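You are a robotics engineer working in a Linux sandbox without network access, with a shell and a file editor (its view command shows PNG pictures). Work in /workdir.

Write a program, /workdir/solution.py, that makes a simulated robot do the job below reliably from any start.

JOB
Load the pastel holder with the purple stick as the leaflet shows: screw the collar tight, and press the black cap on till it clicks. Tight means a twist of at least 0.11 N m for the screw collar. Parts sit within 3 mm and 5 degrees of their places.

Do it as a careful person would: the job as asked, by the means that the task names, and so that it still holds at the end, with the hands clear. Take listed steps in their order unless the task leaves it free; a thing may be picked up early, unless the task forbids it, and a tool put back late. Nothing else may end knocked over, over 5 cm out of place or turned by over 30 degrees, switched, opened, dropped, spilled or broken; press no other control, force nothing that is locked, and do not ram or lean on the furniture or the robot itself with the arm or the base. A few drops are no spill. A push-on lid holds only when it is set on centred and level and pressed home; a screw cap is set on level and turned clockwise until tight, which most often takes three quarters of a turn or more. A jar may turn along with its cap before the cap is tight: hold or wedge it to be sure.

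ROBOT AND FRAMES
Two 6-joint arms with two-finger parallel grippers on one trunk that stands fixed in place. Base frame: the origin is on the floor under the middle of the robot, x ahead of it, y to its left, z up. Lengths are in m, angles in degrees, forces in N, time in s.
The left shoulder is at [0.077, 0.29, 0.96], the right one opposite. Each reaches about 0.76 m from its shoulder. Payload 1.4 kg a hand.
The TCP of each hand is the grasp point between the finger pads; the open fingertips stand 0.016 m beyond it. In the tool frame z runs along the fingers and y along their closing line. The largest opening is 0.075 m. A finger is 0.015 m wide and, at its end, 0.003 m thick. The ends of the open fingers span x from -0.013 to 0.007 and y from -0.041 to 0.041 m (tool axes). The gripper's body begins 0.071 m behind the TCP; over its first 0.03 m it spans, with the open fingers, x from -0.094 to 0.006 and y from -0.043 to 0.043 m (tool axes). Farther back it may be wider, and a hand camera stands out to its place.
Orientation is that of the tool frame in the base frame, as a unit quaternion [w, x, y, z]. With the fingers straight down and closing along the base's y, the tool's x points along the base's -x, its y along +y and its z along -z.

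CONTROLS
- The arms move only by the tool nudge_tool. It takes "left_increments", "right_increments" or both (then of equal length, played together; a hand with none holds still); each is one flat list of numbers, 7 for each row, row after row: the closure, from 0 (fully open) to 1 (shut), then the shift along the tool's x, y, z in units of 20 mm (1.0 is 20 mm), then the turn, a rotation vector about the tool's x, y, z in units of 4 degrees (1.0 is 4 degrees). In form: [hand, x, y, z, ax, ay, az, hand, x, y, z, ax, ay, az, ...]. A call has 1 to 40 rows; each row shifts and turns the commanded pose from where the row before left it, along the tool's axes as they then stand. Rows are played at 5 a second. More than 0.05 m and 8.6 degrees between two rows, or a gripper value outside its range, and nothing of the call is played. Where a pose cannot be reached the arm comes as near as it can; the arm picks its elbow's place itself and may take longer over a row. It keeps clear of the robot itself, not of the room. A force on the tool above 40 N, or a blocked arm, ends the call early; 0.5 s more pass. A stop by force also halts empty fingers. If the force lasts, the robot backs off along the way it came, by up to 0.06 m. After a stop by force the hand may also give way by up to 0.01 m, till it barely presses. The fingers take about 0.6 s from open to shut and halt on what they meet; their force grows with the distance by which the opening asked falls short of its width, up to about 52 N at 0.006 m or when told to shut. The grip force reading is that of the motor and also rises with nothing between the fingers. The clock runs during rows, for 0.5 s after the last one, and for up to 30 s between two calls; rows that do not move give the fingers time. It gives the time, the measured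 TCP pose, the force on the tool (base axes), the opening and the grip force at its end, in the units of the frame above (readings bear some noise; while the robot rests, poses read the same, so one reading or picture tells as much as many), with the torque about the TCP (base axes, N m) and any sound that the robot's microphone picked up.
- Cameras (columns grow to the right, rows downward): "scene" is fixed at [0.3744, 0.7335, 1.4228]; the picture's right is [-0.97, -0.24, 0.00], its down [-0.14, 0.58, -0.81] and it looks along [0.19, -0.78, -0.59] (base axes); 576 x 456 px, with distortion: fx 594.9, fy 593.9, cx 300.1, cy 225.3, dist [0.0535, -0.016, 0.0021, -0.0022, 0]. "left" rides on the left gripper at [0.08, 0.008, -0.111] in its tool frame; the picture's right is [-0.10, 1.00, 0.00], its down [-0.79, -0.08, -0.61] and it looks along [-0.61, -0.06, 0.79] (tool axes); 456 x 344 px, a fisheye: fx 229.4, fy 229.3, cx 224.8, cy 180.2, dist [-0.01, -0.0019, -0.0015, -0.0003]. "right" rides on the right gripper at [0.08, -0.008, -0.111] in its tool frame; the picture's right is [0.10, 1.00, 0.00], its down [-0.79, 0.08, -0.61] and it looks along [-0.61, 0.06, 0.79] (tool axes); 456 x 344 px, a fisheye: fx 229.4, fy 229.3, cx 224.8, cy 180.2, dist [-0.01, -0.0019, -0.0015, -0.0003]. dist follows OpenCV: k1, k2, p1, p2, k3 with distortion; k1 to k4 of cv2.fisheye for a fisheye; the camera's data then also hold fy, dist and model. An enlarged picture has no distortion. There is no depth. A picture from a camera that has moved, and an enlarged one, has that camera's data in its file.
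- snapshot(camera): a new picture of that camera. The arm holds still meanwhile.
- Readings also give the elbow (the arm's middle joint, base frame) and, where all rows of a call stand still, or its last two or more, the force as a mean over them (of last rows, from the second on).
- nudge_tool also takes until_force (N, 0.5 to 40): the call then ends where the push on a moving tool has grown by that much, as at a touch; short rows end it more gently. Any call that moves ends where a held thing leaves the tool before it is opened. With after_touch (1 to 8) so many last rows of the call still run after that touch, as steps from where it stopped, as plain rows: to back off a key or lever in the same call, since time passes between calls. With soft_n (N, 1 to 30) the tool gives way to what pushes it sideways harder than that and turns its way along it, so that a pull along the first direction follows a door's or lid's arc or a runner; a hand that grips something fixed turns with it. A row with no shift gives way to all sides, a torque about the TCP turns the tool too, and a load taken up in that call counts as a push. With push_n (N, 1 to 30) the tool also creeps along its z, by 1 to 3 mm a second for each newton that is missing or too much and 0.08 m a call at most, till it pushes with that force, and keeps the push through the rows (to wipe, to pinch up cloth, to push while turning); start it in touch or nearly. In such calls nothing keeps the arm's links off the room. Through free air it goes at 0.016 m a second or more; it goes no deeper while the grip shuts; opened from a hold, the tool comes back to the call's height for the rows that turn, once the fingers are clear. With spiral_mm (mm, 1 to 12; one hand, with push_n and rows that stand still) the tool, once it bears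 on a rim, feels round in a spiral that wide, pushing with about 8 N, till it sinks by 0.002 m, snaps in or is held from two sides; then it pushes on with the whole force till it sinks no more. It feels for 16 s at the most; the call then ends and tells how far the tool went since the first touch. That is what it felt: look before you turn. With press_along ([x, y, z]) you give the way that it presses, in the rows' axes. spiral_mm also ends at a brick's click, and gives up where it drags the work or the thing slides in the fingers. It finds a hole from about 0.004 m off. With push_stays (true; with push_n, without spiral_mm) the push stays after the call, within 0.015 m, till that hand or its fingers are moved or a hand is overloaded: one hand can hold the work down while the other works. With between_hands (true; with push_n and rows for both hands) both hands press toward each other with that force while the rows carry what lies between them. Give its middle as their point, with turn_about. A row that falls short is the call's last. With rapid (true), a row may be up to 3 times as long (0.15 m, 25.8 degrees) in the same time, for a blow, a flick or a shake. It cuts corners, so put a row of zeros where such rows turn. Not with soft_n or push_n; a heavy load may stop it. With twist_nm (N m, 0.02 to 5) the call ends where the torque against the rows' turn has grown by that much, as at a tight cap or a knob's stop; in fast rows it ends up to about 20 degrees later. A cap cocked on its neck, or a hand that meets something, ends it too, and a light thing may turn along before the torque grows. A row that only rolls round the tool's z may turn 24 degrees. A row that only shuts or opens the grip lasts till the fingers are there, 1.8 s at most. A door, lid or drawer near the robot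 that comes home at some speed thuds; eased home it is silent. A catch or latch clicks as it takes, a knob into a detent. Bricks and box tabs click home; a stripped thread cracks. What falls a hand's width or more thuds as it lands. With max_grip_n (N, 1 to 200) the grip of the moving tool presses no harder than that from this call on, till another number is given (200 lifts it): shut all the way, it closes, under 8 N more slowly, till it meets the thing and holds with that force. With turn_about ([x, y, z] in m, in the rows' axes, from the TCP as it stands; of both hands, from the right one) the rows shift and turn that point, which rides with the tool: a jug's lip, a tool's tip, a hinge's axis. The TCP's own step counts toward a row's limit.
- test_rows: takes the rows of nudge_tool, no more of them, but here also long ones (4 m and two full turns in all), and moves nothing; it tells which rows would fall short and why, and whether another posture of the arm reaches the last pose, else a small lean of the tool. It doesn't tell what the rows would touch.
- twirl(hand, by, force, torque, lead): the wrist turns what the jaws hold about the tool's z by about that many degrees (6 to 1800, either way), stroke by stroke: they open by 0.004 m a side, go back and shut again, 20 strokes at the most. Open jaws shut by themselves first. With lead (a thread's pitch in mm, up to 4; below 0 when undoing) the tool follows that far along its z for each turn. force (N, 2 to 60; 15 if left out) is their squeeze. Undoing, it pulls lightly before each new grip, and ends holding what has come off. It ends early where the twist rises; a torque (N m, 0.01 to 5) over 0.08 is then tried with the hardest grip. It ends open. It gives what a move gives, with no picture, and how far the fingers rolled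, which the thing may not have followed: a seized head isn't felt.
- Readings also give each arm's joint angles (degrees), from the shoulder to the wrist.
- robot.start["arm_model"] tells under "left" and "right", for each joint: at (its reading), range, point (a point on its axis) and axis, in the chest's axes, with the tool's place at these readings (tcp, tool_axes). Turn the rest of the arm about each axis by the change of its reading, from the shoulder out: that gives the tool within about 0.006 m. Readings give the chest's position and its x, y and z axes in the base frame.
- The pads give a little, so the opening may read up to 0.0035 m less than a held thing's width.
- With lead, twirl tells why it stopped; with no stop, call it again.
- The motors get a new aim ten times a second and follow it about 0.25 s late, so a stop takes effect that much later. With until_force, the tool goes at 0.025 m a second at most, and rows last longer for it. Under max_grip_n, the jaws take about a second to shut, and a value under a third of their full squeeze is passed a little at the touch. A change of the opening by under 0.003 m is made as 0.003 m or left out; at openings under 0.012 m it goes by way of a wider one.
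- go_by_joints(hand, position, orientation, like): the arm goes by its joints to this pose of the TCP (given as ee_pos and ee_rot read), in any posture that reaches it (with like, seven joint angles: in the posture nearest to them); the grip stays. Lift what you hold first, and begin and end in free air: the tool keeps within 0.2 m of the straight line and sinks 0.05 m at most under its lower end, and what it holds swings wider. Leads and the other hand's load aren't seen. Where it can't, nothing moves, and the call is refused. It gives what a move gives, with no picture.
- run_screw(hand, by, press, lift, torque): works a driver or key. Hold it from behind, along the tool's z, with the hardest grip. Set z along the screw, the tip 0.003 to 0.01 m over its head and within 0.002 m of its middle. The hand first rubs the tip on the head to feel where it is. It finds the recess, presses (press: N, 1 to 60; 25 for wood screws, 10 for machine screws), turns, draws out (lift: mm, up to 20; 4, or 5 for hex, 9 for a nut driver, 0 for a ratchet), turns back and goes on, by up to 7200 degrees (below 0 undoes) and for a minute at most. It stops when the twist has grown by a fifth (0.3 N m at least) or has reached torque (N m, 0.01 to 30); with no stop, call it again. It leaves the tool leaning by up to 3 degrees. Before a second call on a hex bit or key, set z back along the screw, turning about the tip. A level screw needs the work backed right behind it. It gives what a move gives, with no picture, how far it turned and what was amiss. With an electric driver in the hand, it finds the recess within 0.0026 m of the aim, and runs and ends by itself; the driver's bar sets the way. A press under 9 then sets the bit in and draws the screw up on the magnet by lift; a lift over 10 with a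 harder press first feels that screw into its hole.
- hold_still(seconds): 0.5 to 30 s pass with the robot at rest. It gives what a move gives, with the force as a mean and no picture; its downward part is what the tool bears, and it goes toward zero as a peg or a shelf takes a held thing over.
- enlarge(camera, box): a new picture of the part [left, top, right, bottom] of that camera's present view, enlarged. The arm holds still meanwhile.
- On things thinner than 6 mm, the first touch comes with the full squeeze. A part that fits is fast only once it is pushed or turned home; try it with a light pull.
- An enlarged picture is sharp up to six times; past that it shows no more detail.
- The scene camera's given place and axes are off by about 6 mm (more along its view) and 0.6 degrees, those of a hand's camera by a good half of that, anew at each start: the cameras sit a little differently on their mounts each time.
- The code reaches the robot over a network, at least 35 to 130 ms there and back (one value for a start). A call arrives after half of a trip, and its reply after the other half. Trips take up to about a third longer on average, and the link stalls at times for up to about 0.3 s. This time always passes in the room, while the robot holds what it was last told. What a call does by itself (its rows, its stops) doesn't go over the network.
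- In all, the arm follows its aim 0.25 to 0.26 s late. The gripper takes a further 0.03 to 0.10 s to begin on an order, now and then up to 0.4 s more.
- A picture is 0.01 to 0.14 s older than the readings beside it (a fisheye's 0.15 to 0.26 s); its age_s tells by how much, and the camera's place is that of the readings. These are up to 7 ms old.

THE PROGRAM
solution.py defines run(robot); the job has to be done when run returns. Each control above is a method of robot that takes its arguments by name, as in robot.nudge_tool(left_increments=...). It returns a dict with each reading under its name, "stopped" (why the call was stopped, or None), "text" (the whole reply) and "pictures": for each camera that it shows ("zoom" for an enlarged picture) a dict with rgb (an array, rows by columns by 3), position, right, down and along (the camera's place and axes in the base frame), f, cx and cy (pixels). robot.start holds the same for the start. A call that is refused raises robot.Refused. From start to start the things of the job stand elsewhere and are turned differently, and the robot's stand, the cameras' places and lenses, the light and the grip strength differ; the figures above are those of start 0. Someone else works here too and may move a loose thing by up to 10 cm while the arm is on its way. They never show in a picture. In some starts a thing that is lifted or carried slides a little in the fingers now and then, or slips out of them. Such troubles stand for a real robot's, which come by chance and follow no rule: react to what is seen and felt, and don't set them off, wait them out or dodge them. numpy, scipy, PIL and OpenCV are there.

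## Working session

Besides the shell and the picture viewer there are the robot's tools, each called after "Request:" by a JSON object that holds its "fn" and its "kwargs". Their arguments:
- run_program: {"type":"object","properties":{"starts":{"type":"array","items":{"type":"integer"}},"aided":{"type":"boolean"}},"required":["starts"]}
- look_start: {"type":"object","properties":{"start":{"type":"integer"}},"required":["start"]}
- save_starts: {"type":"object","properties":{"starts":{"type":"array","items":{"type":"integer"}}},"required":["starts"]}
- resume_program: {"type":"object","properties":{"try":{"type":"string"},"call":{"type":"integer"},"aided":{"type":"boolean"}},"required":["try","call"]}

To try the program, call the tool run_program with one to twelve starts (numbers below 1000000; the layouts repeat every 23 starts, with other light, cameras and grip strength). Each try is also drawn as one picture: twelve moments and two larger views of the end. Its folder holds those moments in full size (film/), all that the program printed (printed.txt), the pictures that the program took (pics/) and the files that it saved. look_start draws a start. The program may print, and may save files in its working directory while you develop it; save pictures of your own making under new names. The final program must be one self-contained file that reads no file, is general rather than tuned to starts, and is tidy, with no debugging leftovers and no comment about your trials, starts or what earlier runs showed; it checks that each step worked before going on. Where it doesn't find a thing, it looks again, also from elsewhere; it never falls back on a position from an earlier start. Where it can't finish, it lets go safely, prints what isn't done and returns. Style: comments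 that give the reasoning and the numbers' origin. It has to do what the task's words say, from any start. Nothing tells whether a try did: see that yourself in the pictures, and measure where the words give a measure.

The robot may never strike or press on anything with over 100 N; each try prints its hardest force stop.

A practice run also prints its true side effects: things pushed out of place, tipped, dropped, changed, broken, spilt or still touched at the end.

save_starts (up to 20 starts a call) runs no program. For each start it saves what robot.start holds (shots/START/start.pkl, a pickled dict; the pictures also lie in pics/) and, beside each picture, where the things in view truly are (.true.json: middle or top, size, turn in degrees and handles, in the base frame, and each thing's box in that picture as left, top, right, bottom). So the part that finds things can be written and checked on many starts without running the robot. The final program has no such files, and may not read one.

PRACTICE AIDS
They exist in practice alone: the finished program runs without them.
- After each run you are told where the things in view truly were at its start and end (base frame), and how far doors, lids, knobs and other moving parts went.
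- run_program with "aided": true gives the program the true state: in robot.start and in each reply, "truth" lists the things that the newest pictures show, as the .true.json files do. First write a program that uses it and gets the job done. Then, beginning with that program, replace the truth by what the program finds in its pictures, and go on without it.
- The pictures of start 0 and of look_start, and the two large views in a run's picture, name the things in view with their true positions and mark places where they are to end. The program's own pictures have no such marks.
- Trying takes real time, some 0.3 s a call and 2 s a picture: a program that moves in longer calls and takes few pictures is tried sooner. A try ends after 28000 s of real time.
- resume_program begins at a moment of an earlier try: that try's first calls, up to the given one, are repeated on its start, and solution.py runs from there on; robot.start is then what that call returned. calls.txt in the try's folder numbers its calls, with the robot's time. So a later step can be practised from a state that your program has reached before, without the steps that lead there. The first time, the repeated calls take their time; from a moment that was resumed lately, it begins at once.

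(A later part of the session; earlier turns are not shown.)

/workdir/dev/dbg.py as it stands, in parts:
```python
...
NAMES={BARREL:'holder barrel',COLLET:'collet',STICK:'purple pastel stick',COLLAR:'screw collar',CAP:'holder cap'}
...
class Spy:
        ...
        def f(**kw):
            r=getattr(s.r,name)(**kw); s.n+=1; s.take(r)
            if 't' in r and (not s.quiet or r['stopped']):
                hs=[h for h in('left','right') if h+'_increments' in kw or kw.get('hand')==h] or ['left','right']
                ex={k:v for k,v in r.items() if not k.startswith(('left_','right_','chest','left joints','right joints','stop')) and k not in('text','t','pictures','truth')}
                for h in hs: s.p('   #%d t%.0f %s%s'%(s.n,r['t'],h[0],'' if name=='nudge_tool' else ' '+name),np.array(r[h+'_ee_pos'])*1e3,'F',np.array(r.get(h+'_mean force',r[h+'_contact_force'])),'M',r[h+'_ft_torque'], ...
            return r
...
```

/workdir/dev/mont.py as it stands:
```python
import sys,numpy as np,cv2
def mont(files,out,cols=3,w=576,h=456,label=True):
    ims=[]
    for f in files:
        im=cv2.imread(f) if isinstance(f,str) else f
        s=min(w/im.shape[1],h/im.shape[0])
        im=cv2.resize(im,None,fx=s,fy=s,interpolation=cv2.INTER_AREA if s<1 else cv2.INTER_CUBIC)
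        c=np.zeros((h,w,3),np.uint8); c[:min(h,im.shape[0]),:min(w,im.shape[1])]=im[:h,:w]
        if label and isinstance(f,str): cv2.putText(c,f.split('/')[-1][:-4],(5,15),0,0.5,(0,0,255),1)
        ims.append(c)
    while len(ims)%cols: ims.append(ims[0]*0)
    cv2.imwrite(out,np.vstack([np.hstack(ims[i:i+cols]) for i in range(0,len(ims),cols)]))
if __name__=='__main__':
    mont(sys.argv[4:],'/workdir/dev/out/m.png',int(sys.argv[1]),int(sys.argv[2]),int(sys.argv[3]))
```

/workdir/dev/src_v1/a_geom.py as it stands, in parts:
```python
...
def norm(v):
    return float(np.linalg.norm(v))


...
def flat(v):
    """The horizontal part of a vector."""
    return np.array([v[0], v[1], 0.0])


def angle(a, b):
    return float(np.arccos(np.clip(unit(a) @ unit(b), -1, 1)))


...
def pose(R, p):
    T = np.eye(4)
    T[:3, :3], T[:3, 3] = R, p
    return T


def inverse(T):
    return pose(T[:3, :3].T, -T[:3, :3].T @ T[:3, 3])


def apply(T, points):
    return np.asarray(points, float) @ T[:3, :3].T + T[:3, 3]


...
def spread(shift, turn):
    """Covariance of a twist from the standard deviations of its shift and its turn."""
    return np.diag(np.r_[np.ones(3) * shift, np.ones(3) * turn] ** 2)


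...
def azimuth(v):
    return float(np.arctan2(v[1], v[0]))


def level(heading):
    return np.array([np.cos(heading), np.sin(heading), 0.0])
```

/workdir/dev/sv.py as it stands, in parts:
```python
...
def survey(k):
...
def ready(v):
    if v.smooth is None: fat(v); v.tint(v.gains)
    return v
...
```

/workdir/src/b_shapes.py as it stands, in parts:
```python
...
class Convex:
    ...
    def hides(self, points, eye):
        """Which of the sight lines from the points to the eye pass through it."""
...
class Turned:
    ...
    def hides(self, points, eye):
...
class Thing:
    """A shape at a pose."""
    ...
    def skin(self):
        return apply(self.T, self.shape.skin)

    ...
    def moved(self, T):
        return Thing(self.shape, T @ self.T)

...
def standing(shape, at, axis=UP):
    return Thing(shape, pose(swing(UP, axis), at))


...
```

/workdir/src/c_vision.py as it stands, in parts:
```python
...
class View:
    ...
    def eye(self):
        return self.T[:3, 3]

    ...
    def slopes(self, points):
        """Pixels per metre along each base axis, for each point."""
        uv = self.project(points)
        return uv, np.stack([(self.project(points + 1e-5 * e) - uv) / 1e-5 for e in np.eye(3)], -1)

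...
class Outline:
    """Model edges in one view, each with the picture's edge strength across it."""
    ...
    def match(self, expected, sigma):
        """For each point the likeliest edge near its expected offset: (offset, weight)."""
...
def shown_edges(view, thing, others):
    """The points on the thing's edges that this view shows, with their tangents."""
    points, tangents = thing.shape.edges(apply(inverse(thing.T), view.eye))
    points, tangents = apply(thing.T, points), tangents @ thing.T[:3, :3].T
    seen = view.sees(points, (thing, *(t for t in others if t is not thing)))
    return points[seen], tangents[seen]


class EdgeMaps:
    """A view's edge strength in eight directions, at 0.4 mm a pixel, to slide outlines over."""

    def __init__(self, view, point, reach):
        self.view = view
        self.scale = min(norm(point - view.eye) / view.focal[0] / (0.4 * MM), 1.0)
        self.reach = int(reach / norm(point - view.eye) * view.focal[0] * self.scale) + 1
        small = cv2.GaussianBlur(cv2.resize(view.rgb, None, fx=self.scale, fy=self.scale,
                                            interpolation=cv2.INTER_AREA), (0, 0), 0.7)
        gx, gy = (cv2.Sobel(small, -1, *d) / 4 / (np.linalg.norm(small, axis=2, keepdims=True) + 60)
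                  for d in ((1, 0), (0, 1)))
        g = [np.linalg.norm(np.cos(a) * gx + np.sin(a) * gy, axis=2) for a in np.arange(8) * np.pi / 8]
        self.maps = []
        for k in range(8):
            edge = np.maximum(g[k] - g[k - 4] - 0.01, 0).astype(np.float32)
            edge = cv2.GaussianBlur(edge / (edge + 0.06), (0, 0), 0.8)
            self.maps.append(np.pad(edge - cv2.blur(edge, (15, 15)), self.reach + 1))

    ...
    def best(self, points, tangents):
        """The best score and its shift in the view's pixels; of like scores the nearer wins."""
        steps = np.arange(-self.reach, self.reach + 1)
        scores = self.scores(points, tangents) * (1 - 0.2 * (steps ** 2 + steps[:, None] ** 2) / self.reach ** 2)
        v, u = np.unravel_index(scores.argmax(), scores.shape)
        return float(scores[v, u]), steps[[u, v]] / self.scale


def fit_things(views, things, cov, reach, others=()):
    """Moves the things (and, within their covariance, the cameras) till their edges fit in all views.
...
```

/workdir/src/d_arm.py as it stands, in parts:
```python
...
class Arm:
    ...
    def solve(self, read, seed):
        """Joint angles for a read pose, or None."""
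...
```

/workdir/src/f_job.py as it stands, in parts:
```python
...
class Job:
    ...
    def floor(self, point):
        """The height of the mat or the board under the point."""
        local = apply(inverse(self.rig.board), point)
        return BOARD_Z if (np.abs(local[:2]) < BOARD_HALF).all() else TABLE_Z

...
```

```bash
cd /workdir; python - <<'E'
p='src/c_vision.py'; s=open(p).read()
i=s.index('class EdgeMaps:'); j=s.index('        small = cv2')
s=s[:i]+'''class EdgeMaps:
    """A view's edge strength in eight directions, at a given grain (m a pixel), to slide outlines over."""

    def __init__(self, view, point, reach, grain=0.4 * MM):
        self.view = view
        self.scale = min(norm(point - view.eye) / view.focal[0] / grain, 1.0)
        self.reach = int(reach / norm(point - view.eye) * view.focal[0] * self.scale) + 1
'''+s[j:]
open(p,'w').write(s)
p='src/c_vision2.py'; s=open(p).read()
s+='''

# Ways in which a part may stand or lie: upright, upside down, level, and tipped over the board's edge.
ATTITUDES = [(0.0, UP), (0.0, -UP)] + [(tip, np.cos(slant) * UP + np.sin(slant) * level(heading))
                                        for tip, slant, count in ((0, 90, 24), (1, 76, 24), (1, 104, 24),
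                                                                  (1, 20, 8), (1, 160, 8))
                                        for slant in [slant * DEG] for heading in np.arange(count) * 2 * np.pi / count]


def resting(shape, point, axis, floor):
    """The part with that axis, its lowest point on the floor."""
    part = standing(shape, flat(point), axis)
    return part.moved(pose(np.eye(3), (floor - part.skin[:, 2].min()) * UP))


def evidence(views, part, others):
    """How many more of the part's edge points meet edges in the pictures than would by chance, and their share."""
    weights = [np.zeros(1)]
    for view in views:
        points, tangents = shown_edges(view, part, others)
        if len(points) >= 12:
            pixels = max(0.4 * MM * view.focal[0] / norm(part.at - view.eye), 1.5)
            weights.append(Outline(view, points, tangents, 2 * pixels).match(np.zeros(len(points)), pixels)[1])
    weights = np.concatenate(weights)
    return (weights - 0.35).sum(), weights.mean()


def recognise(views, shapes, point, reach, floors, others):
    """The part and pose near the point that explain the pictures best: (evidence, share, part)."""
    ball = point + 0.04 * (np.array(list(np.ndindex(5, 5, 3))) / [2, 2, 4] - [1, 1, 0])
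    for view in views:  # only what can hide the place need be tried
        view.screens = [s for s in (*view.screens, *others) if s.hides(ball, view.eye).any()]
    maps = [EdgeMaps(view, point, reach, 0.9 * MM) for view in views]
    guesses = []
    for shape in shapes:
        for tipped, axis in ATTITUDES:
            if len(floors) > 1 or not tipped:
                part = resting(shape, point, axis, np.mean(floors))
                score, info, pull = 0.0, np.diag([1e-3, 1e-3, 0.05]) / MM ** 2, np.zeros(3)
                for view, edge_maps in zip(views, maps):
                    points, tangents = shown_edges(view, part, ())
                    if len(points) >= 12:
                        strength, shift = edge_maps.best(points, tangents)
                        J = view.slopes(points.mean(0))[1] * edge_maps.scale
                        score += (strength - 0.06) * len(points)
                        info, pull = info + J.T @ J, pull + J.T @ shift * edge_maps.scale
                guesses.append((score * (1 - 0.05 * tipped), shape, part.at + np.linalg.solve(info, pull), axis))
    guesses = sorted(guesses, key=lambda guess: -guess[0])[:5]
    # An end that is open looks much like one that is shut: the best guess is also tried end for end.
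    guesses.append((*guesses[0][:3], -guesses[0][3]))
    found, cameras = [], [view.T for view in views]
    for _, shape, at, axis in guesses:
        part = standing(shape, at, axis)
        for _ in range(2):
            fit_things(views, [part], spread(3 * MM, 8 * DEG), 0.003)
        found.append((*evidence(views, part, ()), part))
        for view, T in zip(views, cameras):
            view.T = T
    return sorted(found, key=lambda f: -f[0])
'''
open(p,'w').write(s)
E
cat > dev/t28.py <<'E'
from sv import *
def fixtures(b): return [Thing(s,b) for s in (BLOCK,RACK)]+[standing(STICK,p) for p in apply(b,RACK_STICKS)]+[standing(BARREL,apply(b,SOCKET+BARREL.half*UP))]
def floors(b,p):
    out=(np.abs(apply(inverse(b),p)[:2])-BOARD_HALF).max()
    return [z for z,ok in ((BOARD_Z,out<.035),(TABLE_Z,out>-.035)) if ok]
def ax(a): return '%3.0f/%4.0f'%(angle(a,UP)/DEG,azimuth(a)/DEG if abs(a[2])<.99 else 0)
if __name__=='__main__':
  rng=np.random.default_rng(0)
  for k in map(int,sys.argv[1:]):
    b,w,z,at,tr=survey(k); th=fixtures(b)
    for shape in (COLLET,COLLAR,CAP):
        s='%2d %-6s t%2d'%(k,shape.name,tr[NAMES[shape]]['tilt']); t=time.time()
        for pair in (('l1','r0'),('r1','r2'),('l1','r2')):
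            V=[copy.copy(ready(z[c,shape])) for c in pair if (c,shape) in z]
            if not V: continue
            for v in V: v.cov=spread(1*MM,.1*DEG)
            p=at[shape]+np.r_[rng.normal(0,.006,2),0]
            F=recognise(V,[CAP] if shape is CAP else [COLLET,COLLAR],p,.022,floors(b,p),th)
            e,sh,part=F[0]; alt=[f[0] for f in F if f[2].shape is not part.shape or angle(f[2].axis,part.axis)>25*DEG]
            s+=' | %d%s e%4.0f/%4.0f sh%2.0f d%4.1f %s'%(len(V),' ' if part.shape is shape else 'X',e,alt[0] if alt else -99,sh*100,norm(part.at-at[shape])*1e3,ax(part.axis))
        print(s,'%.1fs'%(time.time()-t),flush=True)
E
cd dev; (python t28.py $(seq 0 11) > out/a.txt &  python t28.py $(seq 12 22) > out/b.txt; wait); cat out/a.txt out/b.txt
```

```text
 0 collet t 0 | 2  e 137/  87 sh75 d 4.2   1/   0 | 2  e 129/  82 sh73 d 4.2   1/   0 | 2  e 131/  81 sh73 d 3.4   1/   0 3.6s
 0 collar t16 | 2  e 199/  76 sh76 d 1.7  16/ -92 | 1  e  36/   1 sh50 d 8.5  18/ -90 | 2  e 190/  31 sh75 d 2.4  15/ -92 4.6s
 0 cap    t90 | 2  e 205/ 153 sh91 d 8.5  90/ -94 | 2  e 135/  63 sh83 d 2.2  90/ -93 | 2  e 227/ 152 sh95 d 7.1  90/ -94 3.9s
 1 collet t 0 | 2  e 120/  76 sh70 d 5.2   0/   0 | 2  e 156/ 107 sh80 d 3.1   0/   0 | 2  e 125/  78 sh72 d 4.0   1/   0 3.3s
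 1 collar t 0 | 2  e 223/ 107 sh79 d 0.7   0/   0 | 1  e  97/  50 sh73 d 1.0   0/   0 | 1  e 121/  56 sh85 d 1.3   0/   0 2.4s
 1 cap    t90 | 2  e  64/  61 sh53 d 5.8  90/ -15 | 2  e 108/  95 sh63 d 5.5  91/ -15 | 2  e  70/  70 sh56 d 6.1  90/ -15 4.8s
 2 collet t 0 | 2  e 138/ 103 sh76 d 5.1   0/   0 | 1  e  82/  59 sh84 d 3.8   1/   0 | 2  e 145/ 103 sh79 d 4.0   1/   0 4.5s
 2 collar t 0 | 2  e 210/  73 sh77 d 0.6   0/   0 | 2  e 179/  72 sh71 d 0.2   0/   0 | 2  e 168/  55 sh70 d 1.2   0/   0 3.4s
 2 cap    t90 | 2  e 152/ 115 sh79 d 4.7  90/  48 | 1  e  73/  57 sh78 d 5.3  90/  48 1.8s
 3 collet t 0 | 1  e  65/  44 sh73 d 9.0   1/   0 | 2  e 152/ 105 sh79 d 4.2   1/   0 | 1  e  71/  49 sh76 d 3.9   1/   0 1.9s
 3 collar t 0 | 1  e  97/  41 sh72 d 0.6   1/   0 | 2  e 193/  90 sh74 d 0.5   1/   0 | 1  e  88/  -5 sh71 d 0.6   0/   0 1.8s
 3 cap    t90 | 2  e 146/ 115 sh86 d 3.9  90/ -99 | 2  e 132/  80 sh81 d 6.2  89/ -99 | 2  e 173/  86 sh86 d 5.6  89/ -99 3.3s
 4 collet t 0 | 2  e  79/  72 sh62 d 3.1   0/   0 | 2  e 121/ 105 sh70 d 4.0   1/   0 | 2  e  78/   0 sh62 d 1.3   1/   0 3.3s
 4 collar t90 | 2  e  71/  48 sh58 d 2.1  89/  -1 | 2  e  60/  11 sh53 d 1.7  90/   0 | 2  e  55/  35 sh53 d 3.0  91/  -1 3.8s
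 4 cap    t90 | 2  e  61/  61 sh52 d 1.8  92/  -0 | 1  e  52/  47 sh65 d10.3  90/   2 | 1  e  70/  59 sh79 d 1.8  90/   3 2.3s
 5 collet t 0 | 2  e 143/  95 sh77 d 5.8   0/   0 | 1  e  78/  56 sh80 d 4.9   0/   0 | 1  e  68/  38 sh76 d 7.4   1/   0 2.8s
 5 collar t 0 | 2  e 151/  38 sh71 d 0.4   0/   0 | 2  e 175/  62 sh71 d 0.6   1/   0 | 2  e 144/   1 sh70 d 1.0   0/   0 2.7s
 5 cap    t90 | 2  e 140/  90 sh81 d 6.4  91/  35 | 2  e 180/  94 sh85 d 6.2  89/  35 | 2  e 131/ 106 sh79 d 4.7  90/  35 2.7s
 6 collet t 0 | 2  e 111/  78 sh68 d 4.3   0/   0 | 1  e  58/  44 sh69 d 8.4   2/   0 | 1  e  74/  62 sh79 d12.2   1/   0 2.7s
 6 collar t 0 | 1  e  94/  46 sh72 d 0.6   0/   0 | 2  e 195/  86 sh75 d 0.2   1/   0 | 1  e  92/  26 sh73 d 0.4   1/   0 2.0s
 6 cap    t90 | 2  e  90/  85 sh64 d 4.6  90/  18 | 2  e  76/  56 sh66 d 2.1  92/-161 | 2  e 108/ 107 sh69 d 3.4  92/-160 3.6s
 7 collet t 0 | 2  e 130/  88 sh73 d 4.3   0/   0 | 2  e 163/ 108 sh82 d 4.2   1/   0 | 2  e 136/  85 sh75 d 3.5   1/   0 3.1s
 7 collar t 0 | 2  e 234/ 116 sh82 d 0.4   1/   0 | 2  e 225/ 119 sh81 d 0.9   1/   0 | 2  e 218/  99 sh80 d 1.0   1/   0 3.5s
 7 cap    t90 | 2  e 168/  85 sh88 d 9.4  90/ -94 | 1  e  22/  16 sh52 d 2.0  93/ -94 | 1  e  16/  15 sh45 d11.1  76/  89 3.0s
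 8 collet t90 | 1X e  55/  50 sh58 d18.0  94/-180 | 1X e  52/  39 sh57 d19.0  94/-180 1.9s
 8 collar t 0 | 2  e 203/   8 sh75 d 0.7   0/   0 | 1  e  93/  48 sh71 d 1.0   0/   0 | 1  e 102/  36 sh77 d 2.0   0/   0 2.8s
 8 cap    t90 | 2  e 159/  90 sh85 d 7.5  90/ -30 | 2  e 184/ 121 sh85 d 6.7  90/ -30 | 2  e 171/  92 sh87 d 5.9  90/ -30 2.9s
 9 collet t90 | 2  e  91/  91 sh62 d 3.3  90/  91 | 2  e 111/  98 sh92 d 3.2  90/ -89 | 2  e  94/  94 sh62 d 4.1  90/  91 5.2s
 9 collar t 0 | 2  e 236/ 102 sh82 d 1.3   0/   0 | 1  e 117/  54 sh80 d 0.9   0/   0 | 1  e 113/  49 sh82 d 2.5   0/   0 3.1s
 9 cap    t90 | 2  e 115/  74 sh80 d 8.4  90/ -45 | 2  e 202/ 139 sh88 d 6.4  90/ -45 | 2  e 159/ 111 sh86 d 6.5  90/ -45 3.7s
10 collet t 0 | 2  e 109/  72 sh74 d 5.3   1/   0 | 2  e 153/ 106 sh80 d 4.2   0/   0 | 2  e 113/  78 sh78 d 4.5   1/   0 4.7s
10 collar t 0 | 2  e 169/  71 sh71 d 0.5   0/   0 | 2  e 196/ 113 sh74 d 0.2   1/   0 | 2  e 167/  78 sh72 d 0.9   1/   0 3.1s
10 cap    t90 | 2  e  74/  46 sh54 d13.2  90/ -12 | 2  e  55/  47 sh56 d15.2  95/ 167 | 2  e  65/  54 sh52 d11.6  90/ -11 3.2s
11 collet t 0 | 2  e 144/  97 sh77 d 5.5   0/   0 | 2  e 145/ 108 sh77 d 3.5   0/   0 | 2  e 141/  93 sh77 d 4.1   0/   0 3.2s
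11 collar t 0 | 2  e 195/  72 sh74 d 0.6   0/   0 | 1  e  95/  22 sh74 d 1.1   1/   0 2.0s
11 cap    t90 | 2  e  95/  55 sh72 d 1.7  90/ 123 | 1  e  82/  56 sh83 d 8.2  90/ 124 | 1  e  66/  56 sh84 d 3.9  89/ 123 2.1s
12 collet t 0 | 2  e 107/  71 sh77 d 3.9   0/   0 | 2  e 141/  92 sh78 d 3.6   0/   0 | 2  e 101/  66 sh76 d 1.9   0/   0 3.5s
12 collar t 0 | 2  e 213/  85 sh77 d 1.6   0/   0 | 1  e 115/  29 sh80 d 1.0   0/   0 | 1  e  96/  30 sh75 d 3.3   1/   0 3.1s
12 cap    t90 | 2  e 125/ 101 sh76 d 4.6  89/-135 | 2  e 128/ 120 sh85 d 4.0  89/-134 | 2  e 136/ 114 sh80 d 3.2  89/-134 3.3s
13 collet t 0 | 2  e 147/ 101 sh78 d 4.6   0/   0 | 2  e 149/ 104 sh78 d 4.3   0/   0 | 2  e 133/  83 sh74 d 4.5   1/   0 3.0s
13 collar t 0 | 2  e 148/  35 sh76 d 2.2   1/   0 | 2  e 211/  64 sh79 d 1.1   1/   0 | 2  e 168/  40 sh76 d 2.4   1/   0 4.4s
13 cap    t90 | 2  e  76/  61 sh66 d 5.8  90/ 151 | 1  e  56/  51 sh78 d 5.8  89/ 151 | 2  e  75/  61 sh66 d 6.5  90/ 151 3.9s
14 collet t 0 | 1  e  72/  51 sh77 d 4.3   0/   0 | 2  e 144/ 102 sh77 d 3.5   1/   0 | 1  e  71/  49 sh76 d 3.6   1/   0 1.7s
14 collar t 0 | 2  e 199/  82 sh74 d 1.0   0/   0 | 1  e  88/  17 sh71 d 3.0   1/   0 2.4s
14 cap    t90 | 2  e  73/  47 sh58 d 0.9  91/ -72 | 2  e  99/  93 sh73 d 1.0  89/ 107 | 2  e  78/  41 sh71 d 1.1  89/ 108 3.4s
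15 collet t 0 | 2  e  83/  60 sh64 d 7.2   1/   0 | 1  e  65/  49 sh74 d 6.1   1/   0 | 2  e 105/  71 sh73 d 5.6   1/   0 2.4s
15 collar t 0 | 2  e 158/  74 sh75 d 2.8   0/   0 | 2  e 208/   3 sh77 d 1.3   0/   0 | 2  e 121/  12 sh70 d 2.9   0/   0 5.1s
15 cap    t90 | 2  e 201/ 102 sh88 d11.7  90/ -48 | 1  e  88/  60 sh84 d 8.1  90/ -48 | 2  e 187/ 107 sh85 d 8.2  90/ -48 4.1s
16 collet t 0 | 1  e  46/  31 sh78 d 8.6 101/  85 | 2  e 166/ 109 sh84 d 4.7   0/   0 | 1  e  82/  44 sh85 d 5.7   0/   0 2.8s
16 collar t18 | 2  e 216/  99 sh80 d 0.4  18/ -92 | 1  e 116/  32 sh83 d 0.6  18/ -91 | 2  e 209/  98 sh79 d 1.5  17/ -93 4.7s
16 cap    t90 | 2  e  52/  52 sh85 d 2.3  91/   9 | 2  e  24/  22 sh92 d14.2  75/-107 | 2  e  48/  39 sh79 d 2.4  86/-175 3.0s
17 collet t 0 | 2  e  85/  61 sh73 d 6.0   1/   0 | 1  e  71/  48 sh78 d 5.5   1/   0 | 2  e  92/  64 sh76 d 3.8   1/   0 3.0s
17 collar t26 | 2  e 198/  41 sh76 d 1.2  25/ -90 | 1  e  98/  36 sh76 d 1.5  24/ -90 | 2  e 155/  38 sh67 d 3.3  25/ -90 4.4s
17 cap    t90 | 2  e 124/ 105 sh85 d 6.0  90/-170 | 2  e  67/  28 sh62 d 5.5  94/-168 | 2  e 103/ 100 sh65 d 2.2  92/   8 3.3s
18 collet t 0 | 2  e 134/  83 sh75 d 5.0   0/   0 | 2  e  27/   5 sh43 d 4.7  15/ -45 | 2  e 137/  81 sh76 d 4.7   1/   0 4.6s
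18 collar t 0 | 2  e 169/  70 sh74 d 1.2   0/   0 | 2  e 202/  79 sh75 d 0.5   0/   0 | 2  e 150/  57 sh72 d 1.3   0/   0 3.7s
18 cap    t90 | 2  e 116/  86 sh76 d 6.2  89/ 102 | 2  e 128/ 107 sh73 d 5.8  89/ 103 | 2  e 106/  75 sh71 d 2.5  89/ 102 3.0s
19 collet t 0 | 2  e  59/  49 sh62 d 4.6   0/   0 | 2  e 114/  85 sh68 d 3.7   1/   0 | 2  e  74/  57 sh69 d 2.1   1/   0 2.8s
19 collar t 0 | 2  e 174/  80 sh76 d 0.9   0/   0 | 2  e 218/  91 sh79 d 1.1   0/   0 | 2  e 185/  66 sh78 d 0.5   0/   0 3.1s
19 cap    t103 | 2  e 161/  65 sh80 d 7.0 103/ -65 | 2  e 209/  55 sh89 d 3.7 103/ -65 | 2  e 164/ 115 sh81 d 4.7 103/ -65 4.3s
20 collet t 0 | 2  e 122/  82 sh70 d 3.4   1/   0 | 2  e  11/   6 sh40 d24.4 177/   0 | 2  e  20/  -2 sh42 d 3.6  92/ -57 3.4s
20 collar t25 | 1  e  76/  38 sh66 d 0.8  24/ -92 | 2  e   7/   2 sh36 d15.7  26/ -84 | 1  e  63/  15 sh61 d 3.5  25/ -90 3.2s
20 cap    t90 | 2  e 182/  89 sh84 d 8.2  90/ -54 | 2  e  19/  10 sh41 d19.1  90/ 127 | 2  e 117/  87 sh67 d 6.2  90/ -54 2.7s
21 collet t 0 | 1  e  68/  50 sh74 d 5.8   1/   0 | 2  e 148/ 104 sh78 d 3.6   1/   0 | 1  e  78/  54 sh81 d 4.0   1/   0 1.6s
21 collar t 0 | 1  e 103/  50 sh75 d 0.6   1/   0 | 2  e 217/  -0 sh79 d 0.7   0/   0 | 1  e 102/  34 sh77 d 1.7   0/   0 3.1s
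21 cap    t90 | 2  e  77/  13 sh61 d 3.4  91/  80 | 1  e  64/  51 sh74 d 3.6  88/  80 | 1  e  15/  14 sh46 d12.5  92/  89 2.7s
22 collet t 0 | 1  e  53/  33 sh65 d 7.9   1/   0 | 2  e 138/ 100 sh75 d 4.8   1/   0 | 1  e  66/  48 sh73 d 6.1   1/   0 2.1s
22 collar t 0 | 2  e 206/  94 sh76 d 0.4   0/   0 | 2  e 195/ 103 sh74 d 1.1   0/   0 | 2  e 201/  89 sh76 d 1.7   0/   0 3.3s
22 cap    t90 | 2  e  42/ -15 sh53 d 3.1  93/ 155 | 2  e  69/  63 sh53 d 9.3  91/ -24 | 2  e  43/  21 sh53 d 5.1  93/ 155 3.0s
```

```bash
cd /workdir; cat > dev/t29.py <<'E'
from t28 import *
from mont import mont
ims=[]
for k,shape,cams in ((1,CAP,'r0 r2'),(4,CAP,'r0 r1'),(6,CAP,'r0 r1'),(10,CAP,'r0 r2'),(16,CAP,'l1 r0 r1 r2'),(22,CAP,'r0 r2'),(17,CAP,'r1 r2'),(8,COLLET,'l1 r0'),(9,COLLET,'r0 r1 r2'),(4,COLLAR,'r0 r2'),(20,COLLET,'r1')):
    b,w,z,at,tr=survey(k)
    for c in cams.split():
        if (c,shape) not in z: continue
        v=ready(z[c,shape]); im=gam(up(v),.6); n=im.shape[0]; im=im[n//7:-n//7,n//7:-n//7].copy(); cv2.putText(im,'%d %s'%(k,c),(5,40),0,1.3,(0,0,255),2); ims.append(im)
print(n); mont(ims,'out/m.png',6,310,310)
E
cd dev; python t29.py
```

```text
456
```

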